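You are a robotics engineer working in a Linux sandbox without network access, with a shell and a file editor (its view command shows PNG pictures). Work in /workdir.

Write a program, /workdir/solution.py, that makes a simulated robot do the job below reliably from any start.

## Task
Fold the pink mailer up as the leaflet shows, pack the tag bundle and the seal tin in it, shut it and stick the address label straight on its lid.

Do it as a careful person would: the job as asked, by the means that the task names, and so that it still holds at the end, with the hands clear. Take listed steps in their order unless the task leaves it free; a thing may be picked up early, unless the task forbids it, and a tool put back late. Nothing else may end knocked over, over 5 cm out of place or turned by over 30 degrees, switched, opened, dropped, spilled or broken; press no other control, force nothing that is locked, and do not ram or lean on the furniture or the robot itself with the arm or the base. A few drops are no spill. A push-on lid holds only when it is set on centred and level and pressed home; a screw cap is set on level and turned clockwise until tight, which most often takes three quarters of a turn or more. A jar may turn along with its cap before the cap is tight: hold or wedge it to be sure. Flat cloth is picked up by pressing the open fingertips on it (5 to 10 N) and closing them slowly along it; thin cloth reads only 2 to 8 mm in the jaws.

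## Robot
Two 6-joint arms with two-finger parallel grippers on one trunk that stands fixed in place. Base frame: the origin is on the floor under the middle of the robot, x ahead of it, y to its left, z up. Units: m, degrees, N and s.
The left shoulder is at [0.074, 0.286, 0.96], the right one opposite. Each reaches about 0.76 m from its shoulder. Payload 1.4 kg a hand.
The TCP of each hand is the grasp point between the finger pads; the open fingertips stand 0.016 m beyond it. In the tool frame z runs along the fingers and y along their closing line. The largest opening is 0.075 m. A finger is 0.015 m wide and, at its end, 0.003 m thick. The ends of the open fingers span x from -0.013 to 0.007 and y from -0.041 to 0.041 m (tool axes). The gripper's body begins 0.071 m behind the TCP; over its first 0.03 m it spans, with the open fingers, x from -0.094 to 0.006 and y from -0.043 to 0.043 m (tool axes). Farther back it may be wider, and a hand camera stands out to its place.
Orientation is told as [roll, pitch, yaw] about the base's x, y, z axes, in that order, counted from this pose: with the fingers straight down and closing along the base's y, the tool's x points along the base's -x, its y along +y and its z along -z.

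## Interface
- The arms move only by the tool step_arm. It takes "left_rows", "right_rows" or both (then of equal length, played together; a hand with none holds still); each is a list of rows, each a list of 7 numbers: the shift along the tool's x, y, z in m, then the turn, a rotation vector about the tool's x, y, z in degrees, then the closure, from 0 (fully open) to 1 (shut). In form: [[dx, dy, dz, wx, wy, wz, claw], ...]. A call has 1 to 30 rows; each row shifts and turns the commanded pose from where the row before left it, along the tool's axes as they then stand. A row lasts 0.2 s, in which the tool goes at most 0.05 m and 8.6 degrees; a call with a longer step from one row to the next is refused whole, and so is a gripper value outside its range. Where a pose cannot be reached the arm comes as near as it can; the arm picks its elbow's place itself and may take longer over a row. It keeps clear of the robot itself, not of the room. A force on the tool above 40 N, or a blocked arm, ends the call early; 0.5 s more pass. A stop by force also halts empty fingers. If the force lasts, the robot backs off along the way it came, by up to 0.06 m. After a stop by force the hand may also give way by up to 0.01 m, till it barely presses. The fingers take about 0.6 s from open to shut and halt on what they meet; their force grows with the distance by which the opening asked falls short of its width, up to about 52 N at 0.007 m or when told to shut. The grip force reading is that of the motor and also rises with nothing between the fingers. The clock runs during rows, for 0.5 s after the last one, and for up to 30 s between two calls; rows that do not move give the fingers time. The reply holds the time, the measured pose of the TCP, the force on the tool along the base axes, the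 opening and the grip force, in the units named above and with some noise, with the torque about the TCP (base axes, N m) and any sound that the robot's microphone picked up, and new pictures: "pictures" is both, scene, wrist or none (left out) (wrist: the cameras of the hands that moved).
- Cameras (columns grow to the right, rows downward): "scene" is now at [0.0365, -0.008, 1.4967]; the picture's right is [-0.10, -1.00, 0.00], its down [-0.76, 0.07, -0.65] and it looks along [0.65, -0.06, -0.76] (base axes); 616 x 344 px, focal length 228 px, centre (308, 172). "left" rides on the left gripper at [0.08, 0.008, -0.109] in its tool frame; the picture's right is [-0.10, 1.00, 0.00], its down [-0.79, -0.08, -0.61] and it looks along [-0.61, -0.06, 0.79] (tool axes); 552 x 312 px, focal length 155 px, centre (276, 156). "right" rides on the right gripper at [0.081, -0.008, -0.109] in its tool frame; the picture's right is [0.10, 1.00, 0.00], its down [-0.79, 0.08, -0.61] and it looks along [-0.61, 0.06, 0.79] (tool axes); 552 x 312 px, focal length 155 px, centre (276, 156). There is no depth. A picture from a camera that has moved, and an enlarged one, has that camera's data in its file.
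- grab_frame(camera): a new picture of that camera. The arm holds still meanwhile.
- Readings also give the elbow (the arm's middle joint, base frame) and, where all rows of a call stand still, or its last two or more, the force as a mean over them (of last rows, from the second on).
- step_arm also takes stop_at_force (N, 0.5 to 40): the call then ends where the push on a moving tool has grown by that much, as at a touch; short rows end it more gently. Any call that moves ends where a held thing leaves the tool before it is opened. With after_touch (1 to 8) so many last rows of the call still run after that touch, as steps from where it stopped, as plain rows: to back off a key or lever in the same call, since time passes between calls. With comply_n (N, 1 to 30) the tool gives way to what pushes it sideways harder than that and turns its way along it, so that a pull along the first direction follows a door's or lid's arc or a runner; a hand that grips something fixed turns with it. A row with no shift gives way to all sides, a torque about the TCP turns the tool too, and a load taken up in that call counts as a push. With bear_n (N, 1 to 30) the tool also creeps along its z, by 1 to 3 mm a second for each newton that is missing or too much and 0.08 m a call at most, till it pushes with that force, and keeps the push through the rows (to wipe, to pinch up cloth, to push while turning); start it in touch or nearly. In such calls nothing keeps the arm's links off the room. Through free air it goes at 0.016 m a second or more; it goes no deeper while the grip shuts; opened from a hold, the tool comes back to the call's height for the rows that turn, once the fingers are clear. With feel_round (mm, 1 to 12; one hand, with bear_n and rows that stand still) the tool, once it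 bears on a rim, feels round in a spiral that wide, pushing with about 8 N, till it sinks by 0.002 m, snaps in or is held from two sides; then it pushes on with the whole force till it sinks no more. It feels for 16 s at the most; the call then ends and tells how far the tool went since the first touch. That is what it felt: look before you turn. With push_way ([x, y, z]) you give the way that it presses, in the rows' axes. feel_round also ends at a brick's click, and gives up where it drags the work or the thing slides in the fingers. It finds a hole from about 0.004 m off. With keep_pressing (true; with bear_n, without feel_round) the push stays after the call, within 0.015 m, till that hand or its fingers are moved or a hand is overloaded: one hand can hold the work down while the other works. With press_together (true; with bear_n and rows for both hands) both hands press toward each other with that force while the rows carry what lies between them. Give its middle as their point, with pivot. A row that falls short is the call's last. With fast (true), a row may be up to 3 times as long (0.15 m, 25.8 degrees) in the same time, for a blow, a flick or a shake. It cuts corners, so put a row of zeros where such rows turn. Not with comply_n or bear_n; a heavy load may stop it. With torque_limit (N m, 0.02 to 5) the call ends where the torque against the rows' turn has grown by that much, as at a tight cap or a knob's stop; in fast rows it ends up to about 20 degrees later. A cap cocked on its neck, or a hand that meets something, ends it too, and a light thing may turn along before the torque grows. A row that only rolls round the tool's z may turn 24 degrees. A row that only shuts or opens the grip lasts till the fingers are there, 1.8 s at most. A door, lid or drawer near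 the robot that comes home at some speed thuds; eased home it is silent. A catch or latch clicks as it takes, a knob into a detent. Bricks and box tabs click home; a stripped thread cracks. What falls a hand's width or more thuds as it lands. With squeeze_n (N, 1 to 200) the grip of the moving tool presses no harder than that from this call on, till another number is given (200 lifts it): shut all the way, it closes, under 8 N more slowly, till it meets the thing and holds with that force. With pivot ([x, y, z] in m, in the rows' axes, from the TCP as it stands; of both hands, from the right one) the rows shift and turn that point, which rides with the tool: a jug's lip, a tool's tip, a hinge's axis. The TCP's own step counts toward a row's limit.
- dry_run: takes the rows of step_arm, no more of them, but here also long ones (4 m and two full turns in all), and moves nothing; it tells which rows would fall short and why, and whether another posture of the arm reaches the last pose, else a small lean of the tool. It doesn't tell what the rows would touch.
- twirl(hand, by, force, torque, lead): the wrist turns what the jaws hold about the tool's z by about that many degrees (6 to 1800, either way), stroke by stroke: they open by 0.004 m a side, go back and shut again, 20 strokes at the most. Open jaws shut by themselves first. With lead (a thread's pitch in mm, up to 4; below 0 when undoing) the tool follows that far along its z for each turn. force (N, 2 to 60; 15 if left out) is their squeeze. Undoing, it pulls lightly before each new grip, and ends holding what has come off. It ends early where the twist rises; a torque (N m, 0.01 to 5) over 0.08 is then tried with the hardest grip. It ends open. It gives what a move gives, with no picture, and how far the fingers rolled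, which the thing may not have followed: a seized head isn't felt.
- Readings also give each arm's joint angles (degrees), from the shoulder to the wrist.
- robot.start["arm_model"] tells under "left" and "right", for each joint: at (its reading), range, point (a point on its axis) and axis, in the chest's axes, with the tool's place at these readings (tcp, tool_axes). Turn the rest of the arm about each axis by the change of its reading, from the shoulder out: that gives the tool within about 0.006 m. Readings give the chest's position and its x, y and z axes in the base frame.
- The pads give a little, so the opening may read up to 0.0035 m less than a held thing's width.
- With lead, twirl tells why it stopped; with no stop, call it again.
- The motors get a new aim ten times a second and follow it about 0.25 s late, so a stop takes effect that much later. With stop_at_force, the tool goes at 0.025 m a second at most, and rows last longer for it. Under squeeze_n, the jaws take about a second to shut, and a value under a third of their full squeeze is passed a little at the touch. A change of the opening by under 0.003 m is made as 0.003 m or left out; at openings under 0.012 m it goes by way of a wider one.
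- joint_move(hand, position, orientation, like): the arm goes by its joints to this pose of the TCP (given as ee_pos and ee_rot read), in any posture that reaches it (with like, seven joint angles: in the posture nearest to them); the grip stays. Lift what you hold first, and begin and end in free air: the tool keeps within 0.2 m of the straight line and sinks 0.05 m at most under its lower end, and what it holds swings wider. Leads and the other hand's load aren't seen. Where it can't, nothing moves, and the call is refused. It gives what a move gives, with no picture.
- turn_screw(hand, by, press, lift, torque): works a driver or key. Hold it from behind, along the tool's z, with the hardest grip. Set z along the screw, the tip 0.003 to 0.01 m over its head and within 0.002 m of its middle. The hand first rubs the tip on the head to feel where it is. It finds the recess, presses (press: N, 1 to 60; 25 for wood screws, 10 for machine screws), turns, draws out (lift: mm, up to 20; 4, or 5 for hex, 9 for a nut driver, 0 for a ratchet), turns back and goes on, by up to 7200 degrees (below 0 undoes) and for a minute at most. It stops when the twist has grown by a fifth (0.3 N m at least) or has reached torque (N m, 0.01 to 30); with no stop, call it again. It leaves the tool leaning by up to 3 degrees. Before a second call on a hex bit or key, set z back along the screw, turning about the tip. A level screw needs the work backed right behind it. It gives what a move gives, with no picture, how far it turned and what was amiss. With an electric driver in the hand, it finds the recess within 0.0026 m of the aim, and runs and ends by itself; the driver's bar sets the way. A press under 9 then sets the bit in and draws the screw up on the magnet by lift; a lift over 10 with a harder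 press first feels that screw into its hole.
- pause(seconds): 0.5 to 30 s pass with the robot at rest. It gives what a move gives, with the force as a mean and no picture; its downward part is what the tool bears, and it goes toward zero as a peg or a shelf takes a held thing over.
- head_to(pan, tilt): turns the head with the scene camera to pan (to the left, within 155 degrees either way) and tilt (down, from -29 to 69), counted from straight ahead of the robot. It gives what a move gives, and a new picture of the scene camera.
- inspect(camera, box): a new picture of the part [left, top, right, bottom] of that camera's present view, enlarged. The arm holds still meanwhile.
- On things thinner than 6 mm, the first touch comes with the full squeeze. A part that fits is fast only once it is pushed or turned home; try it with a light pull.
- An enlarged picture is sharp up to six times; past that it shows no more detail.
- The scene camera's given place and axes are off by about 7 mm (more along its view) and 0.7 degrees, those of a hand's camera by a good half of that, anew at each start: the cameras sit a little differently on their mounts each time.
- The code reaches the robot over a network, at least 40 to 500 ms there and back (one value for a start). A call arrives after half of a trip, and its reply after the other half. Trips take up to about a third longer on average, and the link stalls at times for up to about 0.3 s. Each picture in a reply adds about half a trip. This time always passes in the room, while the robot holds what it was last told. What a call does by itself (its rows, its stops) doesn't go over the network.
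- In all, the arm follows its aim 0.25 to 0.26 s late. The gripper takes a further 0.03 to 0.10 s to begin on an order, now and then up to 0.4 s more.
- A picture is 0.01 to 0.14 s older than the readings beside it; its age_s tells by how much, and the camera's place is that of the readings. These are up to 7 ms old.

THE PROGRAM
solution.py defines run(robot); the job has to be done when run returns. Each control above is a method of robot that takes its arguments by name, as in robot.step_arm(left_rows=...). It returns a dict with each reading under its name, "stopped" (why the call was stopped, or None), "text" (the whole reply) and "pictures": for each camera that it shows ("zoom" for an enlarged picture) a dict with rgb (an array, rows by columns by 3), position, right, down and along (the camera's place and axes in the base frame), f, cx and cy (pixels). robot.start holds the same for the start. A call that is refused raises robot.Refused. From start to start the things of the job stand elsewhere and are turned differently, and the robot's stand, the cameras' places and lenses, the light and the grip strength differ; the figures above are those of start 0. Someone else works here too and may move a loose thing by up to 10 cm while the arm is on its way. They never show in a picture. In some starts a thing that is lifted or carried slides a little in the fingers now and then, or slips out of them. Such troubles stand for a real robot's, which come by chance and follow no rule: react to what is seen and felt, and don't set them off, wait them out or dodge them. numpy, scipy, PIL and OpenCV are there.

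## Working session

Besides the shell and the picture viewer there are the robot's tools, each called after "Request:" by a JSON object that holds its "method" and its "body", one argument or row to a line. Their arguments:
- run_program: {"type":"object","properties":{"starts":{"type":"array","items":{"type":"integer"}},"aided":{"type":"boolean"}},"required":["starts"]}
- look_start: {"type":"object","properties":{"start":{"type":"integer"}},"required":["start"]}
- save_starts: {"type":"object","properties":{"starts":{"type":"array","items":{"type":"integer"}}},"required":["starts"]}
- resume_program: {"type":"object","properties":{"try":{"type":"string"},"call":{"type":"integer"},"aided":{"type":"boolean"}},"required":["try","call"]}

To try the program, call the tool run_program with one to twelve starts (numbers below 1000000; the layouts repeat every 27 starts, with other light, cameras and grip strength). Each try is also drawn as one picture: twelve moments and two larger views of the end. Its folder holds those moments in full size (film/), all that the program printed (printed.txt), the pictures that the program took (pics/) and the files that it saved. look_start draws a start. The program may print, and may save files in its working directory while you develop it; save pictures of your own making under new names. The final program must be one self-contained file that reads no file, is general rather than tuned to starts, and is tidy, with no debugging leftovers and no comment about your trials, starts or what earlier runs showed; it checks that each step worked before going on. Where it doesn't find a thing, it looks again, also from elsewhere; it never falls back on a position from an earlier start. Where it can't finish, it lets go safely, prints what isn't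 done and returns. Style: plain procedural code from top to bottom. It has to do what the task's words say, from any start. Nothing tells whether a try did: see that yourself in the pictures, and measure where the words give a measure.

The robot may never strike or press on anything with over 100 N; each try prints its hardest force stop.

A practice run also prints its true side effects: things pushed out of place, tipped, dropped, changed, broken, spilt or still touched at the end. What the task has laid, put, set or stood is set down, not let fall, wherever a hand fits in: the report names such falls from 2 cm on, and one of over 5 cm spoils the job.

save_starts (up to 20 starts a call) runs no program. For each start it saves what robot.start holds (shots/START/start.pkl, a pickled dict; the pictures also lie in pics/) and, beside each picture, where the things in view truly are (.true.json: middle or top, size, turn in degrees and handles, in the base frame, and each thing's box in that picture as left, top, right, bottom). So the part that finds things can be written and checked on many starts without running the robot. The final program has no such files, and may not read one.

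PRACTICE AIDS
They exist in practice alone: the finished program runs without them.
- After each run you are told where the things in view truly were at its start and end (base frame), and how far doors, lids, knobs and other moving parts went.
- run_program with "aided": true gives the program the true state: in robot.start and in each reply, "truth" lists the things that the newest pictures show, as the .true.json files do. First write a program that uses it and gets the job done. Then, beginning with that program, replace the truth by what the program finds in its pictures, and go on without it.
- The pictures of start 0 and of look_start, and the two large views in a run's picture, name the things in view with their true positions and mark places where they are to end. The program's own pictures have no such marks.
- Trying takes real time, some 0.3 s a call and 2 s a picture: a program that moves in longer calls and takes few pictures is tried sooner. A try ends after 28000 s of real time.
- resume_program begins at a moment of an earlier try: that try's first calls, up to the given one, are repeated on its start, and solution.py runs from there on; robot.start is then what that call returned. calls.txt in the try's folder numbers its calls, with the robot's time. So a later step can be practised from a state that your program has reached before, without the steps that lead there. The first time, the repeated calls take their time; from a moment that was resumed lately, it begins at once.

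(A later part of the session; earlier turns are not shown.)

```bash
cd /workdir; cat dev/core.py dev/vis.py
```

```text
import numpy as np, cv2
from scipy.ndimage import map_coordinates
from scipy.spatial.transform import Rotation as Rot
HANDS=('left','right')
SIDE={'left':1,'right':-1}
DOWN=np.diag([-1.,1,-1])
AHEAD=np.array([[0.,0,1],[0,1,0],[-1,0,0]])
TIP=np.array([0,0,0.016])
LOW=np.array([-140,-85,-86,-87,-87,-117.]); HIGH=np.array([140,115,83,87,87,117.])
BAND=np.array([0.22,0.6,0.42,0.28,0.42,0.42])
STIFF=np.radians([80,80,80,10,10,10.])
X,Y,Z=np.eye(3)
S={}
def turn(axis,deg):
    a=np.radians(deg); x,y,z=axis; K=np.array([[0,-z,y],[z,0,-x],[-y,x,0.]])
    return np.eye(3)+np.sin(a)*K+(1-np.cos(a))*K@K
def rv(v): return Rot.from_rotvec(np.radians(v)).as_matrix()
def rvec(R): return Rot.from_matrix(R).as_rotvec(degrees=True)
def unit(v): return np.asarray(v,float)/np.linalg.norm(v)
def chain(hand,q):
    a,f,ph=np.radians(np.cumsum(q[1:4])); H=turn(Z,q[0]); o=np.array([0.06,0.3*SIDE[hand],0.96])
    elbow=np.array([0.02+0.264*np.sin(a),0,0.264*np.cos(a)])
    wrist=elbow+[0.245*np.cos(f)+0.06*np.sin(f),0,0.06*np.cos(f)-0.245*np.sin(f)]
    centre=wrist+[0.074*np.cos(ph),0,-0.074*np.sin(ph)]
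    R=H@turn(Y,np.degrees(ph))@turn(Z,q[4])@turn(X,q[5])@AHEAD
    return o+H@elbow,o+H@wrist,o+H@centre,R
def tool(hand,q):
    *_,centre,R=chain(hand,q)
    return centre+R@[0.0441,0,0.1663],R
def joints(hand,p,R):
    d=p-R@[0.0441,0,0.1663]-[0.06,0.3*SIDE[hand],0.96]
    head=np.arctan2(d[...,1],d[...,0]); c,s=np.cos(head)[...,None],np.sin(head)[...,None]
    out,across=c*R[...,0,:]+s*R[...,1,:],c*R[...,1,:]-s*R[...,0,:]
    ph=(np.arctan2(-R[...,2,2],out[...,2])+1.6)%(2*np.pi)-1.6
    yaw=np.arcsin(np.clip(across[...,2],-1,1)); roll=np.arctan2(across[...,0],across[...,1])
    r=np.hypot(d[...,0],d[...,1])-0.02-0.074*np.cos(ph); z=d[...,2]+0.074*np.sin(ph); fore=np.hypot(0.245,0.06)
    c=(r*r+z*z-0.264**2-fore**2)/(2*0.264*fore); bend=np.arccos(np.clip(c,-1,1))
    a=np.arctan2(r,z)-np.arctan2(fore*np.sin(bend),0.264+fore*np.cos(bend)); b=bend-np.arctan2(0.245,0.06)
    return np.degrees(np.stack([head,a,b,ph-a-b,yaw,roll],-1)),c
def reachable(hand,p,R):
    q,c=joints(hand,p-R@TIP,R)
    return np.minimum(np.minimum(q-LOW,HIGH-q).min(-1),(0.96-c)*100)
def reading(r,hand):
    return np.array(r[hand+'_ee_pos']),Rot.from_euler('xyz',r[hand+'_ee_rot'],degrees=True).as_matrix()@DOWN
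def sag(hand,q):
    elbow,wrist,centre,R=chain(hand,q); out=turn(Z,q[0])[:,0]; body=centre+0.065*R[:,2]
    def load(at,*masses): return 9.81*sum(m*(c-at)@out for m,c in masses)
    return load(elbow,(1.0,(elbow+wrist)/2),(0.8,centre),(0.7,body)),load(wrist,(0.8,centre),(0.7,body)),-6.9*(body-centre)@np.cross(Z,R[:,2]*0+turn(Z,q[0])@turn(Y,q[1:4].sum())@Z)
CAL0=np.r_[np.zeros(12),0.15,0.4,0.,-0.2]
CAL_SD=np.r_[0.8,1.5,1.5,2,2,2.5,[0.003]*3,[0.35]*3,0.15,0.3,0.4,0.06]
def bent(hand,q,cal,way):
    t=sag(hand,q)
    return q+cal[:6]+[cal[15]*way[0],0,cal[12]*t[0],cal[13]*t[1],cal[14]*t[2],0]
def begin(robot):
    S.update(robot=robot,r=robot.start)
    for h in HANDS:
        p,R=reading(robot.start,h); q=joints(h,p,R)[0]
        S[h]=dict(cmd=(p,R),claw=0.,q=q,way=np.zeros(6),bias=np.zeros(6),cal=CAL0.copy(),fix=np.zeros(3),load=np.zeros(3),goal=(p+R@TIP,R))
def read_q(hand): return joints(hand,*reading(S['r'],hand))[0]
def where(hand):
    A=S[hand]; p,R=tool(hand,bent(hand,read_q(hand),A['cal'],A['way']))
    return p+R@TIP+A['fix'],R
def wanted(hand,p,R):
    A=S[hand]; qt,c=joints(hand,p-R@TIP-A['fix'],R); q=qt
    for _ in range(2): q=q+qt-bent(hand,q,A['cal'],A['way'])
    return q
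def rows_to(hand,q,claw):
    A=S[hand]
    if A['load'].any():
        J=jacobian(hand,q)[:3]; give=A['load']@J/STIFF; q=q+give*min(1,0.045/np.linalg.norm(J@np.radians(give)))
    A['way']=np.clip(A['way']+(q-A['q'])/0.25,-1,1); A['q']=q; A['claw']=claw
    p,R=tool(hand,np.clip(q+A['bias']+BAND*A['way'],LOW-0.8,HIGH+0.8)); p0,R0=A['cmd']; A['cmd']=(p,R)
    w=rvec(R0.T@R); n=int(max(1,np.ceil(np.linalg.norm(p-p0)/0.049),np.ceil(np.linalg.norm(w)/8.5)))
    return [[*map(float,(R0@rv(w*k/n)).T@(p-p0)/n),*map(float,w/n),float(claw)] for k in range(n)]
def play(rows,hold=0,**options):
    n=max(len(x) for x in rows.values())+hold
    for h in rows: rows[h]=rows[h]+[[0.]*6+[float(S[h]['claw'])]]*(n-len(rows[h]))
    for k in range(0,n,30):
        r=S['r']=S['robot'].step_arm(**{h+'_rows':rows[h][k:k+30] for h in rows},**options)
        if r['stopped'] or 'out of reach' in r['text']: raise RuntimeError('stop %s %s'%(r['stopped'],[l for l in r['text'].split('\n') if 'reach' in l]))
    return r
def move(step=0.025,swing=6,hold=0,by_joints=False,opt={},**ways):
    ways={h:w if isinstance(w,list) else [w] for h,w in ways.items()}; rows={h:[] for h in ways}
    for k in range(max(len(w) for w in ways.values())):
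        legs={}; loads={}
        for h,w in ways.items():
            if k<len(w):
                p0,R0=S[h]['goal']; p,R,claw,*load=w[k]; loads[h]=(S[h]['load'],np.array(load[0] if load else np.zeros(3),float))
                legs[h]=(p0,R0,p0 if p is None else np.array(p,float),R0 if R is None else R,S[h]['claw'] if claw is None else claw)
        n=int(np.ceil(max(max(np.linalg.norm(p-p0)/step,np.linalg.norm(rvec(R0.T@R))/swing,1) for p0,R0,p,R,_ in legs.values())))
        for h,(p0,R0,p,R,claw) in legs.items():
            if reachable(h,p,R)<0: log('  !! unreachable',h,p,joints(h,p-R@TIP,R))
            if headroom(h,p,R,claw)<0.004: log('  !! headroom',h,headroom(h,p,R,claw))
            w=rvec(R0.T@R); q0=S[h]['q']; q1=wanted(h,p,R)
            m=max(n,int(np.abs(q1-q0).max()/swing)) if by_joints else n
            for a in np.arange(1,m+1)/m:
                S[h]['load']=(1-a)*loads[h][0]+a*loads[h][1]
                rows[h]+=rows_to(h,q0+a*(q1-q0) if by_joints else wanted(h,p0+a*(p-p0),R0@rv(a*w)),claw)
            S[h]['goal']=(p,R)
    return play(rows,hold,**opt)
def settle(*hands,tol=0.001,tries=3):
    for _ in range(tries):
        rows={}
        for h in hands:
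            A=S[h]
            if np.linalg.norm(where(h)[0]-A['goal'][0])>tol:
                q=wanted(h,*A['goal']); e=q-read_q(h); old=A['way'].copy()
                A['q']=q-np.where(abs(e)>0.12,e,0)*2
                A['bias']=A['bias']+np.where((abs(e)>0.12)&(e*old<0),0.6*e,e)
                rows[h]=rows_to(h,q,A['claw'])
        if not rows: break
        play(rows)
def aimed(z,x):
    z=unit(z); y=unit(np.cross(z,x)); return np.array([np.cross(y,z),y,z]).T
def jacobian(hand,q):
    p,R=tool(hand,q); J=[]
    for k in range(6):
        p1,R1=tool(hand,q+0.01*np.eye(6)[k]); J.append(np.r_[p1+R1@TIP-p-R@TIP,np.radians(rvec(R1@R.T))]/np.radians(0.01))
    return np.array(J).T
TABLE=0.750; CARD=0.0015
def mirrored(half): return half+[(-x,y) for x,y in half[::-1]]
PANELS={}
def add_panel(name,parent,at,axis,poly,free):
    PANELS[name]=dict(parent=parent,at=np.array([*at,0])/1000.,axis=np.array([*axis,0.]),poly=np.c_[np.array(poly,float),np.zeros(len(poly))]/1000.,free=free)
add_panel('base',None,(0,0),(1,0),[(85.8,-56),(85.8,56),(-85.8,56),(-85.8,-56)],[])
add_panel('front','base',(0,-56),(-1,0),mirrored([(83.5,-56),(83.5,-113.3),(11.2,-113.3),(8.6,-107.2),(4.2,-103.9)]),range(1,8))
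add_panel('back','base',(0,56),(1,0),mirrored([(83.5,56),(83.5,113.8)]),[])
add_panel('lid','back',(0,113.8),(1,0),mirrored([(78,113.8),(78,223.4)]),[])
add_panel('tuck','lid',(0,223.4),(1,0),mirrored([(73.3,223.4),(73.3,255),(71.6,263),(66.8,270.6),(60,275.5),(51.5,277.3)]),range(0,11))
for s,k in ((1,'R'),(-1,'L')):
    def sided(poly,t=1): return [(s*x,t*y) for x,y in poly]
    ear=[(83.5,58.5),(135.3,58.5),(135.3,96.3),(110.5,110.7),(83.5,112.2)]
    add_panel('fear'+k,'front',(s*83.5,0),(0,-s),sided(ear,-1),range(4))
    add_panel('bear'+k,'back',(s*83.5,0),(0,-s),sided(ear),range(4))
    add_panel('outer'+k,'base',(s*85.8,0),(0,-s),sided([(85.8,-56.8),(143.8,-56.8),(143.8,56.8),(85.8,56.8)]),[0,2])
    add_panel('top'+k,'outer'+k,(s*143.8,0),(0,-s),sided([(143.8,-54),(148.6,-53.5),(148.6,53.5),(143.8,54)]),[0,2])
    add_panel('inner'+k,'top'+k,(s*148.6,0),(0,-s),sided([(148.6,-53.5),(205.3,-50.7),(205.3,50.7),(148.6,53.5)]),range(3))
    add_panel('wing'+k,'lid',(s*78,0),(0,-s),sided([(78,115),(93,121.3),(102.5,128.5),(113,140.5),(127.4,163),(127.4,202),(78,219.8)]),range(6))
NAMES=list(PANELS)
def frames(box):
    F={}
    for n,P in PANELS.items():
        if P['parent'] is None: F[n]=(box['R'],box['p']); continue
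        R,t=F[P['parent']]; H=turn(P['axis'],box.get(n,0))
        F[n]=(R@H,t+R@(P['at']-H@P['at']))
    return F
def flat_box(x,y,yaw): return dict(p=np.array([x,y,TABLE+CARD/2]),R=turn((0,0,1),yaw))
def camera(pic):
    return dict(p=np.array(pic['position'],float),R=Rot.from_matrix(np.array([pic['right'],pic['down'],pic['along']]).T).as_matrix(),f=pic['f'],c=np.array([pic['cx'],pic['cy']])-0.5,rgb=pic['rgb'])
def project(cam,X):
    d=(X-cam['p'])@cam['R']
    return cam['c']+cam['f']*d[...,:2]/np.maximum(d[...,2:],1e-3)
def ground(cam,uv,z):
    d=np.concatenate([(np.asarray(uv,float)-cam['c'])/cam['f'],np.ones(np.shape(uv)[:-1]+(1,))],-1)@cam['R'].T
    return cam['p']+d*((z-cam['p'][2])/d[...,2:])
def classes(rgb):
    a=cv2.GaussianBlur(rgb.astype('f4'),(0,0),0.7); r,g,b=a[...,0],a[...,1],a[...,2]
    rg=(r-g)/(r+g+20); bg=(b-g)/(b+g+20)
    lit=np.clip((r-45)/20,0,1)
    pink=np.clip((rg-0.04)/0.05,0,1)*np.clip((bg+0.16)/0.14,0,1)*lit
    wood=np.clip((rg-0.04)/0.05,0,1)*np.clip((-0.02-bg)/0.14,0,1)*lit
    return pink,wood
def edge_samples(step):
    S=[]
    for k,(n,P) in enumerate(PANELS.items()):
        poly=P['poly']; area=np.cross(poly,np.roll(poly,-1,0))[:,2].sum()
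        for i in range(len(poly)):
            a,b=poly[i],poly[(i+1)%len(poly)]; L=np.linalg.norm(b-a); m=int(round(L/step)); t=(b-a)/L
            out=np.sign(area)*np.array([t[1],-t[0],0])
            S+=[(k,*(a+(b-a)*(j+0.5)/m),*t,*out) for j in range(m)]
    S=np.array(S); return S[:,0].astype(int),S[:,1:4],S[:,4:7],S[:,7:10]
SAMPLES=edge_samples(0.005)
def placed(box):
    F=frames(box); k,X,T,O=SAMPLES
    R=np.array([F[n][0] for n in NAMES])[k]; t=np.array([F[n][1] for n in NAMES])[k]
    return np.einsum('nij,nj->ni',R,X)+t,R
def silhouette(box,cam,shape):
    m=np.zeros(shape[:2],'u1')
    for n,(R,t) in frames(box).items():
        X=PANELS[n]['poly']@R.T+t
        if ((X-cam['p'])@cam['R'][:,2]).min()>0.01: cv2.fillPoly(m,[np.round(project(cam,X)*16).astype('i4')],1,shift=4)
    return m
def sample(img,uv): return map_coordinates(img,[uv[...,1],uv[...,0]],order=1,cval=0.0)
def match_outline(box,cam,reach):
    if 'pink' not in cam: cam['pink'],cam['wood']=classes(cam['rgb'])
    X,R=placed(box); k,_,T,O=SAMPLES; N=R[:,:,2]
    lift=N*np.sign(np.sum(N*(cam['p']-X),1))[:,None]*CARD/2; X=X+lift
    uv=project(cam,X); t=project(cam,X+1e-3*np.einsum('nij,nj->ni',R,T))-uv; o=project(cam,X+1e-3*np.einsum('nij,nj->ni',R,O))-uv
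    n=np.c_[t[:,1],-t[:,0]]; n/=np.linalg.norm(n,axis=1,keepdims=True)+1e-9; n*=np.sign(np.sum(n*o,1))[:,None]
    H,W=cam['pink'].shape; sil=silhouette(box,cam,(H,W)).astype('f4')
    depth=(X-cam['p'])@cam['R'][:,2]
    ok=(depth>0.03)&(uv[:,0]>3)&(uv[:,0]<W-4)&(uv[:,1]>3)&(uv[:,1]<H-4)&(sample(sil,uv+2.5*n)<0.1)&(sample(sil,uv+5*n)<0.1)&(sample(sil,uv-2.5*n)>0.9)
    i=np.flatnonzero(ok); s=np.arange(-reach-4,reach+4.1,0.5)
    P=uv[i,None]+s[None,:,None]*n[i,None]; pk=sample(cam['pink'],P); wd=sample(cam['wood'],P)
    cp=np.cumsum(pk,1); cw=np.cumsum(wd,1); j=np.arange(8,len(s)-8)
    score=(cp[:,j]-cp[:,j-7])/7*(cw[:,j+7]-cw[:,j])/7
    b=np.argmax(score*(1-0.3*(s[j]/reach)**2),1); q=score[np.arange(len(i)),b]; b=j[b]
    win=b[:,None]+np.arange(-5,6); rows=np.arange(len(i))[:,None]
    frac=pk[rows,win]/(pk[rows,win]+wd[rows,win]+1e-3)
    off=s[b]-2.75+0.5*frac.sum(1)
    good=q>0.4; i=i[good]
    return dict(i=i,uv=uv[i]+off[good,None]*n[i],n=n[i],lift=lift[i],tried=int(ok.sum()))
def fit(make,x,sigma,reaches,prior=None):
    x=np.array(x,float); sigma=np.array(sigma,float); x0=x.copy() if prior is None else prior
    for reach in reaches:
        box,cams=make(x); M=[match_outline(box,c,reach) for c in cams]
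        def resid(x):
            box,cams=make(x); X=placed(box)[0]
            return np.concatenate([np.sum((project(c,X[m['i']]+m['lift'])-m['uv'])*m['n'],1) for c,m in zip(cams,M)])
        r=resid(x); J=np.array([(resid(x+np.eye(len(x))[k]*sigma[k]*0.01)-r)/0.01 for k in range(len(x))]).T
        d=np.zeros(len(x))
        for scale in (max(reach/2,1),max(reach/4,0.8),max(reach/8,0.6)):
            w=1/(1+((r+J@d)/scale)**2)**2/ max(scale,1.5)**2
            A=J.T@(J*w[:,None])+np.eye(len(x)); d=-np.linalg.solve(A,J.T@(w*r)+(x-x0)/sigma)
        x=x+d*sigma
    e=r+J@d
    return x,dict(n=int((abs(e)<1.2).sum()),tried=sum(m['tried'] for m in M),rms=float(np.median(abs(e))) if len(e) else 9,sd=np.sqrt(np.diag(np.linalg.inv(A)))*sigma,M=M)
def moved(cam,x,about):
    Q=rv(x[3:6]); return dict(cam,R=Q@cam['R'],p=about+Q@(cam['p']-about)+x[:3])
def draw(box,cam,M=None,k=2):
    im=cv2.resize(np.ascontiguousarray(cam['rgb']),None,fx=k,fy=k,interpolation=cv2.INTER_CUBIC)
    for n,(R,t) in frames(box).items():
        X=PANELS[n]['poly']@R.T+t
        if ((X-cam['p'])@cam['R'][:,2]).min()>0.01: cv2.polylines(im,[np.round(((project(cam,X)+0.5)*k-0.5)*16).astype('i4')],True,(0,255,0),1,cv2.LINE_AA,4)
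    if M:
        for u in M['uv']: cv2.circle(im,tuple(np.round((u+0.5)*k-0.5).astype(int)),1,(0,0,255),-1)
    return im
```

```bash
cd /workdir; cat dev/plan.py dev/acts.py
```

```text
from scipy.spatial.distance import cdist
OTHER={'left':'right','right':'left'}
FINGER=np.array([(x,3+0.3*d,-d) for d in (0,15,35,60,85) for x in (6,0.5-0.49*d,-5-0.98*d)])/1000
BODY=np.array([(x,y,-d) for x in (6,-27,-60,-94) for y in (-43,0,43) for d in (87,117)])/1000
BALLS=np.array([(-44,0,-130,33),(-44,0,-160,36),(85,0,-133,25),(50,0,-150,16),(15,0,-155,18)])/1000
def thick(points,r=0.): return np.c_[points,np.full(len(points),r)]
def arm_balls(hand,tip,R):
    q=joints(hand,tip-R@TIP,R)[0]; elbow,wrist,centre,_=chain(hand,q); motor=centre+turn(Z,q[0])@turn(Y,q[1:4].sum())@Z*0.045
    return np.r_[np.c_[tip+BALLS[:,:3]@R.T,BALLS[:,3]],thick(np.r_[[centre,motor],np.linspace(wrist,elbow,6)],0.04)]
def shape(hand,tip,R,claw):
    finger=FINGER+[0,0.0375*(1-claw),0]
    return np.r_[thick(tip+np.r_[finger,finger*[1,-1,1],BODY]@R.T),arm_balls(hand,tip,R)]
def gap(hand,tip,R,claw,things,fingers=True):
    x,y,z=((things[:,:3]-tip)@R*1000).T; y=np.abs(y); w=y-37.5*(1-claw)
    near=np.max([x-6,-94-x,y-43,z+87,-117-z],0)
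    if fingers: near=np.minimum(near,np.max([x-6,(0.98*z-5-x)/1.4,-w,(w-3+0.3*z)/1.04,z,-z-87],0))
    balls=arm_balls(hand,tip,R)
    near=np.minimum(near/1000,(cdist(things[:,:3],balls[:,:3])-balls[:,3]).min(1))
    return (near-things[:,3]).min()
def headroom(hand,tip,R,claw):
    s=shape(hand,tip,R,claw); high=np.linalg.norm(s[:,:3]-tip,axis=1)>0.065
    ahead,off=s[:,0]-0.152,np.abs(s[:,2]-0.825)-0.04
    stand=np.hypot(np.maximum(ahead,0),np.maximum(off,0))+np.minimum(np.maximum(ahead,off),0)-s[:,3]
    return min((s[high,2]-s[high,3]).min()-TABLE+0.012*(tip[2]<TABLE),stand.min())
def panel_points(P):
    poly=P['poly']; rim=[np.linspace(a,b,int(np.linalg.norm(b-a)/0.009)+1,endpoint=False) for a,b in zip(poly,np.roll(poly,-1,0))]
    grid=[(x,y,0) for x in np.arange(poly[:,0].min()+0.008,poly[:,0].max(),0.016) for y in np.arange(poly[:,1].min()+0.008,poly[:,1].max(),0.016) if cv2.pointPolygonTest(poly[:,:2].astype('f4'),(x,y),False)>0]
    return np.concatenate(rim+[np.reshape(grid,(-1,3))])
POINTS={n:panel_points(P) for n,P in PANELS.items()}
def card(box,names=NAMES):
    F=frames(box)
    return thick(np.concatenate([np.zeros((0,3))]+[POINTS[n]@F[n][0].T+F[n][1] for n in names]),CARD/2)
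def branch(name): return [name]+[m for n,P in PANELS.items() if P['parent']==name for m in branch(n)]
def raised(points): return points[points[:,2]>TABLE+0.004]
def around(hand):
    o=OTHER[hand]
    return np.r_[shape(o,*S[o]['goal'],S[o]['claw'])+[0,0,0,0.008],S['room']]
def leanings(tilts,rolls=16):
    return np.array([rv(t*turn(Z,a)[:,0])@turn(Z,r)@DOWN for t in tilts for a in np.arange(0,360,22.5 if t else 360) for r in np.arange(rolls)*360/rolls])
def short(value,want): return max(0,1-value/want)**2*10
def best(options,extra):
    top=(np.inf,None)
    for cost,option in sorted(options,key=lambda o:o[0]):
        if cost>=top[0]: break
        cost+=extra(option,top[0]-cost)
        if cost<top[0]: top=(cost,option)
    return top
def tip_pose(hand,q):
    p,R=tool(hand,q); return p+R@TIP,R
def route(hand,tip,R,claw):
    things=np.r_[card(S['box']),around(hand)]; q0=joints(hand,S[hand]['goal'][0]-S[hand]['goal'][1]@TIP,S[hand]['goal'][1])[0]; q1=joints(hand,tip-R@TIP,R)[0]
    def room(q):
        pose=tip_pose(hand,q); return min(gap(hand,*pose,claw,things),headroom(hand,*pose,claw),pose[0][2]-TABLE)
    need=min(0.025,room(q0),room(q1)); rng=np.random.default_rng(0)
    def free(a,b,need):
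        steps=np.linspace(a,b,int(np.abs((b-a)*[1,1,1,0.5,0.4,0.25]).max()/2.5)+3)[1:-1]
        return all(room(q)>need for q in steps[rng.permutation(len(steps))])
    if free(q0,q1,need-0.004): return [(tip,R,claw)]
    for k in range(400):
        vias=[np.clip(q0+f*(q1-q0)+rng.normal([0,-8,-8,10,0,0],[12,10,12,15,12,10])*(0.6+k/200),LOW+3,HIGH-3) for f in ([0.5],[0.1,0.9])[k%2]]
        way=[q0,*vias,q1]
        if all(room(v)>need and reachable(hand,*tip_pose(hand,v))>2 for v in vias) and all(free(a,b,need-0.004-k*2e-5) for a,b in zip(way,way[1:])): return [(*tip_pose(hand,v),claw) for v in vias]+[(tip,R,claw)]
    raise RuntimeError('no free way for the %s hand'%hand)
def travel(hand,tip,R,claw): move(by_joints=True,**{hand:route(hand,tip,R,claw)})
NOTHING=np.zeros((0,4))
def sweep(hand,poses): return np.concatenate([shape(hand,*p[:3]) for p in poses])+[0,0,0,0.008]
def strain(hand,poses,want=12): return short(min(reachable(hand,p[0],p[1]) for p in poses),want)
def crowding(hand,poses,things,want=0.025,limit=np.inf):
    cost=0
    for k,p in enumerate(poses):
        cost=max(cost,short(gap(hand,*p[:3],things[k] if isinstance(things,list) else things),want),3*short(headroom(hand,*p[:3]),0.02))
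        if cost>limit: break
    return cost
def plan_hold(hand,spots,things,want=0.022,wide=0):
    box=S['box']; options=[]; things=things[np.unique(np.round(things/0.01),axis=0,return_index=True)[1]]
    spread=np.array([turn(Z,a)@turn(Y,t)@DOWN for a in range(0,360,15) for t in (-45,-30,-15,0,15,30,45)])
    for Rs,claw,extra in [(leanings((0,18,32,45),8),1,wide)]+[(spread,0.3,0)]*(wide>0):
        low=(TIPS@Rs[:,2].T).min(0); ends=np.abs(Rs[:,:,1]@box['R'])*37.5*(1-claw)
        for k,(x,y) in enumerate(spots):
            tips=spot(box,'base',x,y,0.75)-low[:,None]*Z; margin=np.minimum(reachable(hand,tips,Rs),reachable(hand,tips-0.04*Rs[:,:,2],Rs))
            options+=[(short(m,15)+1+R[2,2]+k/5+extra,(tip,R,claw)) for m,tip,R,e in zip(margin,tips,Rs,ends) if m>3 and (claw==1 or abs(y)+e[1]<48 and abs(x)+e[0]<198)]
    return best(options,lambda o,limit:crowding(hand,[o],things,want))
def hold(hand,tip,R,claw,force=15):
    travel(hand,tip-0.04*R[:,2],R,claw); move(**{hand:(tip+0.008*Z,R,claw)}); settle(hand,tries=2)
    move(step=0.008,**{hand:[(tip,R,claw,-Z*force*k/3) for k in range(4)]})
def back_off(hand,far=0.04,claw=None):
    tip,R=S[hand]['goal']; move(**{hand:[(tip,R,claw),(tip-far*R[:,2],R,claw)]})
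def park(*hands):
    for hand in hands or HANDS:
        tip=np.array([0.30,0.46*SIDE[hand],0.98])
        if np.linalg.norm(S[hand]['goal'][0]-tip)>0.001: travel(hand,tip,turn(Z,20*SIDE[hand])@turn(Y,-15)@DOWN,1)
def tipped(box,tilt,about=0.056,**angles):
    Q=box['R']@turn(X,-tilt)
    return dict(box,R=Q,p=box['p']+(box['R']-Q)@[0,about,0],**angles)
def level(box):
    Q=turn(Z,np.degrees(np.arctan2(box['R'][1,0],box['R'][0,0]))); p=box['p']+(box['R']-Q)@[0,0.056,0]; p[2]=TABLE+CARD/2
    return dict(box,R=Q,p=p)
def rel(p,R,*_): return '(%d,%d,%d l%d,%d x%d,%d)'%(*((p-S['box']['p'])@S['box']['R']*1000),*(-R[:,2]@S['box']['R']*10)[:2].round(),*(R[:,0]@S['box']['R']*10)[:2].round())
def lying(name): return name=='base' or abs(S['box'].get(name,0))<6 and lying(PANELS[name]['parent'])
def cplx(P): return P[...,0]+1j*P[...,1]
def space(z): return sample(S['free'],np.stack([(z.imag+0.7)/0.005,z.real/0.005],-1))
def shoves():
    flat=[n for n in NAMES if lying(n)]; k,P,_,O=SAMPLES; P,O=cplx(P),cplx(O); solid=cplx(np.concatenate([POINTS[n] for n in flat]))
    edge=np.isin(k,[NAMES.index(n) for n in flat])&(np.abs((P+0.016*O)[:,None]-solid).min(1)>0.0148); P,O=P[edge][1::3],O[edge][1::3]
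    centre=solid.mean(); radius=np.abs(solid-centre).mean()
    P,O,slant,length=[a.ravel() for a in np.broadcast_arrays(P[:,None,None],O[:,None,None],np.radians([-16,0,16])[:,None],np.array([0.012,0.025,0.045,0.07,0.1]))]
    force=-O*np.exp(1j*slant); spin=(np.conj(P-centre)*force).imag/radius**2+1e-6; pole=centre+1j*force/spin
    return P,O,pole,np.sign(spin)*length/np.abs(P-pole)
def misplaced(z,yaw,goal,rim):
    tight=np.maximum(0,0.03-space(z[...,None]+np.exp(1j*yaw)[...,None]*rim)).max(-1)
    return np.hypot(np.abs(z-goal[0])/0.015,((yaw-goal[1]+np.pi)%(2*np.pi)-np.pi)/0.08)+tight*400,tight
def nudge(x,y,yaw):
    box=S['box']; z=cplx(box['p']); a=np.radians(rvec(box['R'])[2]); e=np.exp(1j*a); goal=(x+1j*y,np.radians(yaw)); P,O,pole,angle=shoves(); rim=np.unique(P)[::2]
    shift=pole*(1-np.exp(1j*angle)); now,tight=misplaced(z,a,goal,rim); z1,a1=z+e*shift,a+angle; after,tight1=misplaced(z1,a1,goal,rim)
    first=np.argsort(after+1000*np.maximum(0,tight1-max(tight,0.012)))[:150]; z2,a2=z1[first,None]+np.exp(1j*a1[first,None])*shift,a1[first,None]+angle
    second=np.argsort(misplaced(z2,a2,goal,rim[:1])[0],1)[:,:40]; later=misplaced(np.take_along_axis(z2,second,1),np.take_along_axis(a2,second,1),goal,rim)[0].min(1)
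    score=np.minimum(after[first],0.75*later+0.25*after[first]+0.3); options=[]; Rs=leanings((0,22,42),6); things=np.r_[raised(card(box)),S['room']]
    for i,cost in zip(first,score):
        if cost>now-0.8: continue
        line=z+e*np.r_[P[i]+0.014*O[i],pole[i]+(P[i]+0.004*O[i]-pole[i])*np.exp(1j*angle[i]*np.linspace(0,1,5))]; line=np.c_[line.real,line.imag,np.full(6,TABLE)]
        if space(cplx(line)).min()<0.012 or (line@S['edge'][:3]).min()<S['edge'][3]: continue
        for hand in HANDS:
            margin=np.min([reachable(hand,p,Rs) for p in (line[0],line[0]+0.05*Z,line[-1])],0)
            options+=[(cost+short(m,15)/3+1-R[2,2]**2,(hand,i,[(p-Z*(TIPS@R[2]).min(),R,1) for p in line])) for m,R in zip(margin,Rs) if m>3]
    cost,option=best(options,lambda o,limit:crowding(o[0],o[2][:1],things,0.02)+crowding(o[0],o[2][-1:],S['room'],0.02))
    if cost>now-0.5: log('placed %.1f'%now); return False
    hand,i,way=option; tip,R,_=way[0]; log('nudge',hand,'now %.1f -> %.1f'%(now,cost),np.round(P[i]*1000),'expect',np.round(z1[i]*1000),np.degrees(a1[i]).round())
    park(OTHER[hand]); travel(hand,tip+0.04*Z,R,1); move(**{hand:(tip+0.006*Z,R,1)}); settle(hand,tries=1)
    move(step=0.012,hold=1,**{hand:[(tip,R,1,-2*Z),(tip,R,1,-3*Z)]+[(*p,2*unit(p[0]-p0[0])-3*Z) for p0,p in zip(way,way[1:])]})
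    tip=way[-1][0]-0.006*unit(way[-1][0]-way[-2][0]); box.update(flat_box(z1[i].real,z1[i].imag,np.degrees(a1[i])))
    move(**{hand:[(tip,R,1,-Z),(tip+0.04*Z,R,1)]}); return True
def place(x,y,yaw):
    for k in range(10):
        if not nudge(x,y,yaw): break
        park(); look('nudged',130)
WEDGE=np.array([(1,0,0,6),(-1,0,0.98,5),(0,1,0.3,3),(0,-1,0.3,3),(0,0,1,0),(0,0,-1,87)])/[1,1,1,1000]
TIPS=np.array([(x,y,0) for x in (-5,6) for y in (-3,3)])/1000
CREASE=1.0
def set_by(angle): return max(0,0.6*(angle-12))
def resistance(name,rest,angle):
    P=PANELS[name]; return CREASE*np.ptp(P['poly']@P['axis'])*np.clip((angle-rest)/(12+rest/1.5),0,1)
def standoff(at,R,n,points):
    rate=WEDGE[:,:3]@R.T@n+1e-9; s=(WEDGE[:,3]-(points[:,:3]-at)@R@WEDGE[:,:3].T)/rate
    leave=np.where(rate>0,s,np.inf).min(1); hit=leave>np.where(rate<0,s,-np.inf).max(1); own=(TIPS@R.T@n).max()
    return own+CARD/2,max(0,leave[hit].max(initial=own)-own)
def clear(tip,normal): return np.maximum(tip-0.012*normal,[-1,-1,TABLE+0.008])
def plan_push(hand,spots,states,last,forces,side=1,things=NOTHING,shares=(0,0.35,0.7),soft=1):
    still=[n for n in NAMES if np.allclose(card(states[0],[n]),card(states[-1],[n]))]; moving=[n for n in NAMES if n not in still]
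    options=[]; Rs=leanings((0,15,30,45,60),12); things=np.r_[raised(card(states[0],still)),S['room'],things]; n=len(states); states=[*states,last]
    owns=[card(s,moving) for s in states]
    for k,(panel,x,y) in enumerate(spots):
        Qs=[frames(s)[panel][0] for s in states]
        for share in shares:
            stations=[(spot(s,panel,x,y),side*Q[:,2],own,rv(share*rvec(Q@Qs[n//2].T))) for s,Q,own in zip(states,Qs,owns)]
            margin=np.min([reachable(hand,p-far*(Q@Rs)[:,:,2],Q@Rs) for p,_,_,Q in (stations[0],stations[n//2],*stations[-2:]) for far in (0,0.04)],0)
            options+=[(short(m,12)+k/8+share+(1-R[:,2]@unit([0.3,-0.4*SIDE[hand],-1]))*2,(R,stations)) for m,R in zip(margin,Rs) if m>1]
    def laid(R,p,normal,own,Q):
        near,more=standoff(p,Q@R,normal,own); return p-normal*(near+more*soft),Q@R,normal,more
    def extra(option,limit):
        R,stations=option; cost=0
        for k in [n-1,0,*range(1,n-1),n]:
            tip,Q,normal,more=laid(R,*stations[k])
            if k in (0,n): tip=clear(tip,normal)
            cost=max(cost,short(tip[2]-TABLE,0.008)*(side>0)+more*(200 if k==n-1 else 60)+short(gap(hand,tip,Q,1,stations[k][2],False),0.02))
            if cost<=limit: cost=max(cost,crowding(hand,[(tip,Q,1)],things,0.014))
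            if cost>limit: break
        return cost
    cost,(R,stations)=best(options,extra); line=[laid(R,*s) for s in stations]; (p0,n0,*_),(p1,n1,*_)=stations[:2]
    lever=np.linalg.norm(p1-p0)/np.linalg.norm(n1-n0)
    way=[(tip,Q,1,normal*moment/lever) for (tip,Q,normal,_),moment in zip(line,forces)]
    def away(tip,Q,normal,_): return [(clear(tip,normal)-far*Q[:,2],Q,1) for far in (0,0.045)]
    spring=np.linalg.norm(line[-1][2]-line[-2][2]); back=[(w,1-np.linalg.norm(l[2]-line[-2][2])/(spring+1e-6)) for w,l in zip(way[-2::-1],line[-3::-1])]
    back=[(*w[:3],w[3]*share/2) for w,share in back if share>0.1]
    return cost,dict(enter=away(*line[0])[::-1],way=way,leave=back+[(*line[-1][:2],1)]+away(*line[-1]),swept=raised(np.concatenate(owns)),lever=lever,more=[round(1000*l[3]) for l in line])
def plan_fold(hand,name,spots,top,box=None,**options):
    box=box or S['box']; a0=box.get(name,0); angles=np.linspace(a0,top,max(3,int((top-a0)/20)+2))
    return plan_push(hand,spots,[dict(box,**{name:a}) for a in angles],dict(box,**{name:max(a0,set_by(top))}),[resistance(name,a0,a) for a in angles],**options)
def taken(hand,plan): return np.r_[sweep(hand,plan['enter']+plan['way']+plan['leave']),plan['swept'],raised(card(S['box'])),S['room']]
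def lean_in(hand,most=4):
    A=S[hand]; first=A['load']; n=unit(first); give=np.sum((n@jacobian(hand,A['q'])[:3])**2/STIFF)*np.radians(1); more=0
    for _ in range(3):
        behind=(A['goal'][0]-where(hand)[0])@n
        if behind<0.002 or more>=most: break
        more=min(most,more+behind/give); move(hold=1,**{hand:(None,None,None,first+more*n)})
    log('  lean in %.1f + %.1f N'%(np.linalg.norm(first),more))
def enter(hand,plan):
    travel(hand,*plan['enter'][0]); move(**{hand:plan['enter'][1]}); settle(hand,tries=1)
def bend(hand,plan,first=0):
    move(step=0.012,hold=1,**{hand:plan['way'][first:]}); lean_in(hand); S['robot'].pause(seconds=5); peek(hand,'top',200)
    move(step=0.015,**{hand:plan['leave']})
def fold(hand,name,spots,top,holds,go=True,wide=6,**options):
    t=time.time(); c,plan=plan_fold(hand,name,spots,top,**options); box=S['box']; other=OTHER[hand]
    c2,o=plan_hold(other,holds,taken(hand,plan),wide=wide)
    log('fold',name,top,hand,round(c,2),'L%.0f'%(1000*plan['lever']),plan['more'],rel(*plan['way'][0]),'>',rel(*plan['way'][-1]),'hold',round(c2,2),rel(*o),o[2],'%.0fs'%(time.time()-t))
    if not go: return c+c2
    assert c+c2<18
    hold(other,*o); enter(hand,plan); bend(hand,plan); box[name]=set_by(top); back_off(other)
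def pinched(state,name,x,y,az,flip,claw,back=0):
    R=frames(state)[name][0]@turn(Z,az)@turn(X,90)@turn(Z,flip)@DOWN
    return spot(state,name,x,y)-back*R[:,2],R,claw
def plan_pinch(hand,name,grips,states,things):
    options=[]; others=[n for n in NAMES if n!=name]; around=[np.r_[raised(card(s,others)),things] for s in states]
    for k,(x,y,az) in enumerate(grips):
        for flip in (0,180):
            way=[pinched(states[0],name,x,y,az,flip,0.5,0.05)]+[pinched(s,name,x,y,az,flip,c) for s,c in zip([states[0],*states,states[-1]],[0.5]+[1]*len(states)+[0.5])]+[pinched(states[-1],name,x,y,az,flip,0.5,0.05)]
            options.append((strain(hand,way)+k/10,way))
    return best(options,lambda way,limit:crowding(hand,way,around[:1]*2+around+around[-1:]*2,0.012,limit))
def blade(point,az,tilt,claw=0,push=0,down=0,flip=180):
    F=S['box']['R']@turn(Z,az); plane=F@turn(X,tilt)
    return point+0.003*np.sin(np.radians(tilt))*Z+plane[:,1]*0.0375*(1-claw),plane@turn(Z,flip)@DOWN,claw,F[:,1]*push-Z*down
def spot(box,name,x,y,z=0):
    Q,o=frames(box)[name]; return Q@np.array([x,y,z])/1000+o
```

```bash
cd /workdir; cat dev/devtools.py dev/x0.py dev/off.py dev/e26.py dev/e28.py dev/e29.py
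```

```text
import pickle,base64,copy,time,os
from PIL import Image
np.set_printoptions(precision=4,suppress=True,linewidth=170)
DEV=dict(n=0,states={},pic=0)
def log(*a):
    with open('log.txt','a') as f: print('[%d]'%DEV['n'],*a,file=f)
class Counted:
    def __init__(s,robot): s._r=robot; s.start=robot.start; s.Refused=robot.Refused
    def __getattr__(s,name):
        def call(**kw):
            r=getattr(s._r,name)(**kw); DEV['n']+=1
            if isinstance(r,dict):
                if 'truth' in r and r.get('pictures'): DEV['truth']=r['truth']
                if r.get('sound') or r.get('heard') or any(w in r['text'] for w in ('click','thud','crack','sound','heard')): log('  SOUND',[l for l in r['text'].split('\n') if any(w in l for w in ('click','thud','crack','sound','heard'))])
            return r
        return call
def mark(tag):
    st={k:v for k,v in S.items() if k not in('robot','r')}; st['r']={k:v for k,v in S['r'].items() if k not in ('pictures','truth')}
    with open('mark_%s.pkl'%tag,'wb') as f: pickle.dump((DEV['n'],st),f)
    log('MARK',tag,DEV['n'])
def restore(robot,blob):
    n,st=pickle.loads(base64.b64decode(blob)); S.update(st); S['robot']=robot; DEV['n']=n
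def show(h,tag=''):
    p,R=where(h); g=S[h]['goal']; r=S['r']; b=S.get('box',dict(R=np.eye(3),p=np.zeros(3)))
    log(tag,h,'tip',((p-b['p'])@b['R']*1000).round(1),'err',((p-g[0])@b['R']*1000).round(1),'F',(np.array(r[h+'_ft_force'])@b['R']).round(1),'gap',r[h+'_finger_gap'],'q',read_q(h).round())
TN={'front':'front wall','back':'back wall','lid':'lid','tuck':'tuck flap'}
for k,w in (('L','left'),('R','right')): TN.update({'fear'+k:w+' front ear','bear'+k:w+' back ear','outer'+k:w+' outer wall','top'+k:w+' wall top','inner'+k:w+' inner wall','wing'+k:w+' lid wing'})
def truth(tag=''):
    T={t['name'].replace('pink mailer ',''):t for t in DEV.get('truth',[])}; s=''
    if 'pink mailer' in T: m=T['pink mailer']; s+='%s %d t%s | '%(' '.join('%d'%round(1000*v) for v in m['centre']),m['yaw'],m['tilt'])
    log('   T',tag,s+' '.join('%s %.0f'%(k,T[n]['now']) for k,n in TN.items() if n in T and abs(T[n]['now'])>0.5))
    DEV['T']=T; return T
def save(im,tag):
    DEV['pic']+=1; Image.fromarray(np.ascontiguousarray(im)).save('v%03d_%02d_%s.jpg'%(DEV['n'],DEV['pic'],tag),quality=88)
CALS={'left':[-0.0683, 0.5226, -1.417, 0.4635, 0.0662, 2.3595, 0.0003, 0.0004, -0.0006, 0.2715, 0.5747, 0.0307, 0.1602, 0.5395, 0.8909, -0.2518],
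'right':[1.1784, -0.6413, 0.0474, -2.4869, -2.6436, 2.2348, -0.0029, -0.0006, -0.0078, 0.0862, 0.1709, 0.0624, 0.3335, -0.0056, 0.6651, -0.1357]}
def B(x,y,z): b=S['box']; return b['p']+b['R']@np.array([x,y,z])/1000-[0,0,CARD/2]
def BR(z,x): return S['box']['R']@aimed(z,x)
def lean(t,az): t,az=np.radians([t,az]); return np.array([np.sin(t)*np.cos(az),np.sin(t)*np.sin(az),-np.cos(t)])
def dirn(az): return np.array([np.cos(np.radians(az)),np.sin(np.radians(az)),0])
def zoom_at(X,w,tag,cam='scene'):
    c=S['scene']; u,v=project(c,X); h=w*344/616
    r=S['robot'].inspect(camera=cam,box=[int(u-w),int(v-h),int(u+w),int(v+h)]); save(r['pictures']['zoom']['rgb'],tag); truth(tag)
def peek(h,tag,w=110):
    u,v=290,150; hh=w*312/552
    r=S['robot'].inspect(camera=h,box=[int(max(0,u-w)),int(max(0,v-hh)),int(min(552,u+w)),int(min(312,v+hh))]); save(r['pictures']['zoom']['rgb'],tag); truth(tag)
def setup(robot):
    begin(robot)
    for h in HANDS: S[h]['cal']=np.array(CALS[h]); S[h]['goal']=where(h)
    S['box']=flat_box(0.428,0.124,-103)
    r=robot.head_to(pan=12,tilt=58); S['scene']=camera(r['pictures']['scene'])
def retruth(h='left'):
    m=[t for t in DEV['truth'] if t['name']=='pink mailer'][0]; S['box'].update(flat_box(*m['centre'][:2],m['yaw']))
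def PP(name,pt,**ang):
    R,t=frames(dict(S['box'],**ang))[name]; return R@(np.array(pt,float)/1000)+t
def tipoff(R,n,claw):
    V=np.array([[x,y,0] for x in (-0.005,0.006) for y in ((-0.003,0.003) if claw==1 else (0,))])@R.T
    return V[np.argmax(V@n)]@n*n
def press(h,p,R,F=6,claw=1):
    move(**{h:[(p+[0,0,0.012],R,claw)]}); settle(h,tries=1); move(**{h:[(p,R,claw),(p,R,claw,[0,0,-F/2]),(p,R,claw,[0,0,-F])]},step=0.006)
def up(h,z=0.1,claw=None):
    p=S[h]['goal'][0]; move(**{h:[(p,None,claw),(p*[1,1,0]+[0,0,TABLE+z],None,claw)]})
def over(h,p,R,claw,z=0.12):
    move(**{h:[(p*[1,1,0]+[0,0,TABLE+z],R,claw)]},by_joints=True)
def lowest(R): return min((R@[x,0,0])[2] for x in (-0.005,0.006))
def BV(*v): return S['box']['R']@np.array(v,float)
LOOKS=[]
def look(tag='',w=100,z=70):
    c=S['scene']; u,v=project(c,B(0,10,z)); h=w*344/616
    r=S['robot'].inspect(camera='scene',box=[int(u-w),int(v-h),int(u+w),int(v+h)]); pic=r['pictures']['zoom']; save(pic['rgb'],tag); T=truth(tag); b=S['box']
    if 'pink mailer' in T:
        m=T['pink mailer']; b.update(flat_box(*m['centre'][:2],m['yaw']))
        if m['centre'][2]>0.754: b.update(p=np.array(m['centre']),R=b['R']@turn(X,-m['tilt']))
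    for k,n in TN.items():
        if n in T: b[k]=T[n]['now']
    pickle.dump(dict(pic=pic,box=dict(b),truth=DEV['truth'],r={k:v for k,v in r.items() if k not in('pictures','truth')}),open('look%03d_%s.pkl'%(DEV['n'],tag),'wb'))
    return T
def room0():
    from scipy.ndimage import distance_transform_edt
    m=np.ones((200,280),'u1'); px=lambda P:np.array([((y+0.7)/0.005,x/0.005) for x,y in P],'i4')
    cv2.fillPoly(m,[px([(0.71,0.25),(0.6,0.62),(1,0.7),(1,-0.7),(0.8,-0.7),(0.78,0.2)])],0); cv2.fillPoly(m,[px([(0.418,-0.127),(0.58,-0.18),(0.48,-0.483),(0.32,-0.43)])],0)
    S['free']=distance_transform_edt(m)*0.005; S['edge']=np.array([1,0,0,0.26])
    S['room']=np.r_[thick(np.array([(0.476+x,-0.223+y,0.8) for x in (-0.035,0.035) for y in (-0.035,0.035)]),0.045),thick(np.array([(0.73+0.3*(0.25-y)+0.3*(z-0.75),y,z) for y in np.arange(0.25,0.6,0.04) for z in (0.77,0.82,0.87,0.92,0.97)]),0.02)]
import sys,time
for p in ('core','vis','devtools','plan','x0')+tuple(sys.argv[1:]): exec(open('/workdir/dev/%s.py'%p).read())
log=print
def why(hand,way,things=None):
    print('  reach',[int(reachable(hand,*p[:2])) for p in way]); print('  head',[int(1000*headroom(hand,*p[:3])) for p in way])
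    if things is not None: print('  gap',[int(1000*gap(hand,*p[:3],things[k] if isinstance(things,list) else things)) for k,p in enumerate(way)])
    k=np.argmin([reachable(hand,*p[:2]) for p in way]); print('  worst q',k,joints(hand,way[k][0]-way[k][1]@TIP,way[k][1]))
def plan_seesaw(inside):
    flat=dict(S['box']); up=tipped(flat,-21,-inside)
    c,plan=plan_fold('left','back',[('lid',x,y) for y in (165,145) for x in (-85,-70)],112,dict(flat,back=36))
    c2,o=plan_hold('right',[(x,-103) for x in (35,-35)],np.r_[sweep('left',plan['enter']+plan['way'][:1]),raised(card(up)),S['room']])
    c3,o3=plan_hold('right',[(50,-25),(70,-25),(70,-40)],taken('left',plan))
    log(c,plan['more'],rel(*plan['way'][0][:2]),'press',c2,rel(*o),'hold',c3,rel(*o3))
    return flat,up,plan,o,o3
def between(a,b,share):
    return dict(a,p=a['p']+share*(b['p']-a['p']),R=a['R']@rv(share*rvec(a['R'].T@b['R'])))
def plan_shove(home):
    box=S['box']; states=[between(box,home,s) for s in np.linspace(0,1,4)]; options=[]; y=56+4/np.tan(np.radians(box['back']))-1
    for hand in HANDS:
        for lean in (0,15):
            R=turn(X,lean)@turn(Z,90)@DOWN
            def at(s,y,z): return spot(s,'base',0,y-6,z),s['R']@R,0
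            way=[at(box,y-12,50),at(box,y-12,4)]+[at(s,y,4) for s in states]+[at(states[-1],y-10,4),at(states[-1],y-15,50)]
            options.append((strain(hand,way)+lean/50,(hand,way)))
    c,(hand,way)=best(options,lambda o,limit:crowding(o[0],o[1],S['room'])); log('shove',hand,c); return hand,way,states[-1]
def plan_tip():
    flat=dict(S['box']); top=flat['back']-8; states=[tipped(flat,t,back=top if t else flat['back']) for t in np.linspace(0,top,5)]
    c,plan=plan_push('left',[('lid',x,y) for y in (190,160) for x in (-40,0)],states,states[-1],[0,0.03,0.03,0.03,0.3],-1)
    log('tip',c,plan['more'],rel(*plan['way'][0][:2])); return plan,states[-1]
def plan_handle():
    now=dict(S['box']); t0=now['back']; flat=level(now)
    states=[tipped(flat,t,front=f) for t,f in ((t0,15),(t0,80-t0),(t0*0.66,85-t0*0.66),(t0*0.33,90-t0*0.33),(0,90))]
    c,way=plan_pinch('right','front',[(x,-88,az) for az in (0,20,35) for x in (40,55)],states,around('left')[:0]); log('pinch',c,rel(*way[1][:2])); return c,way,states
def run(robot):
    robot=Counted(robot); restore(robot,BLOB); box=S['box']
    flat,up,plan,(tip,R),o3=plan_seesaw(box['p'][0]-0.243)
    travel('right',tip+0.03*Z,R,1); move(right=(tip+0.006*Z,R,1)); settle('right',tries=2)
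    move(step=0.003,hold=2,right=(tip-0.011*Z,R,1,-1.5*Z))
    box.update(up); enter('left',plan); zoom_at(B(0,30,40),110,'under')
    move(step=0.004,right=(tip+0.02*Z,R,1)); box.update(tipped(flat,-16,-0.07)); zoom_at(B(0,30,40),110,'rest')
    travel('right',o3[0]+0.04*Z,o3[1],1); box.update(flat,back=36); hold('right',*o3); bend('left',plan); box['back']=60; back_off('right'); park(); look('free')
    hand,way,state=plan_shove(flat_box(0.39,0.13,-80)); travel(hand,*way[0]); move(step=0.012,**{hand:way[1:]}); box.update(state); park(); look('shoved'); mark('b')
    plan,state=plan_tip(); enter('left',plan); move(step=0.015,left=plan['way']); box.update(state); look('tipped'); c,way,states=plan_handle(); assert c<10
    travel('right',*way[0]); move(right=way[1]); move(hold=2,right=way[2]); peek('right','pinch',200); move(right=way[3]); back_off('left',0.06); park('left')
    move(step=0.012,hold=15,right=way[4:7]); peek('right','down',200); move(hold=2,right=way[7]); move(right=way[8]); box.update(states[-1],front=50); park(); look('home'); mark('c')
def gripping(box,x,z,lean,flip,claw,up=0):
    R=box['R']@turn(X,lean[1])@turn(Y,lean[0])@turn(Z,flip)@DOWN
    return spot(box,'base',x,-56,z+up),R,claw
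def plan_handle(hand,home):
    now=S['box']; t0=now['back']; flat=level(now); options=[]; things=around(hand)
    edge=(spot(now,'front',0,-113.3)-flat['p'])@flat['R']*1000; t1=np.degrees(np.arcsin((edge[2]-57)/112))
    for x in (45,-45):
        for sideways in (0,15,30,45):
            for flip in (0,180):
                def at(box,y,z,claw): return spot(box,'base',x,y,z),box['R']@turn(Y,-sideways*SIDE[hand])@turn(Z,flip)@DOWN,claw
                way=[at(flat,edge[1]+13,edge[2]+25,0.3),at(flat,edge[1]+13,edge[2]-28,0.3),at(flat,edge[1]+13,edge[2]-28,1)]
                way+=[at(home,56-112*np.cos(t),112*np.sin(t)+29,1) for t in np.radians(np.linspace(t1,0,4))]+[at(home,-56,29,0.3),at(home,-62,85,0.3)]
                options.append((strain(hand,way)+sideways/60+(x*SIDE[hand]>0)/2,way))
    c,way=best(options,lambda way,limit:crowding(hand,way[:3],things)+crowding(hand,way[3:],S['room'])); log('handle',c,rel(*way[1][:2])); return way
def run(robot):
    robot=Counted(robot); restore(robot,BLOB); box=S['box']
    for t in (35,50,65):
        R=turn(Z,-30)@turn(Y,t)@turn(Z,90)@DOWN; p0,R0=S['right']['cmd']; rows=[]; q0=joints('right',p0,R0)[0]; q1=joints('right',np.array([0.21,0.1,0.735])-R@TIP,R)[0]
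        for tip,Q in [tip_pose('right',q0+a*(q1-q0)) for a in (0.25,0.5,0.75)]+[(np.array([0.21-0.005*k,0.1,0.735]),R) for k in range(27)]:
            p=tip-Q@TIP; rows.append([*map(float,R0.T@(p-p0)),*map(float,rvec(R0.T@Q)),1.]); p0,R0=p,Q
        log(t,robot.dry_run(right_rows=rows)['text'][:300],[int(1000*headroom('right',np.array([0.21-0.005*(k-4),0.1,0.735]),R,1)) for k in (10,15,20,25,30)])
    home=flat_box(0.39,0.13,-80); way=plan_handle('right',home)
    travel('right',*way[0]); move(right=way[1]); move(hold=2,right=way[2]); peek('right','pinch',200)
    move(step=0.012,hold=15,right=way[3:7]); peek('right','down',200); move(hold=2,right=way[7]); move(right=way[8]); box.update(home,front=50); park(); look('home'); mark('c')
    fold('left','back',[('lid',x,y) for y in (150,135) for x in (-50,0,-70)],158,[(40,-15),(55,-15),(55,-25)],until=103); park(); look('back2'); mark('d')
    fold('right','front',[('front',x,-98) for x in (55,30)],158,[(-40,15),(-60,15),(-80,15),(-100,15)],until=103); park(); look('front2'); mark('e')
def front_over(go=True): return fold('right','front',[('front',x,-98) for x in (40,60,20)],156,[(-40,25),(-60,25),(-80,20),(-100,15)],go)
def back_over(go=True): return fold('left','back',[('lid',x,y) for y in (150,135) for x in (0,-40,-70)],152,[(150,0),(170,0)],go)
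def ear(name,hand,go=True,top=155):
    s=1 if name[-1]=='R' else -1; t=-1 if name[0]=='f' else 1
    return fold(hand,name,[(name,s*x,t*y) for y in (70,80) for x in (122,)],top,[(-s*x,-t*y) for x in (20,45,65,100) for y in (0,20)],go,soft=0.5)
def run(robot):
    robot=Counted(robot); restore(robot,BLOB); box=S['box']; box['back']=50
    front_over(); park(); look('front2'); mark('d')
    back_over(); park(); look('back2'); mark('e')
    ear('fearR','right'); park(); look('fearR'); mark('f')
    ear('fearL','left'); park(); look('fearL'); mark('g')
    ear('bearR','right'); park(); look('bearR'); mark('h')
    ear('bearL','left'); park(); look('bearL'); mark('i')
```

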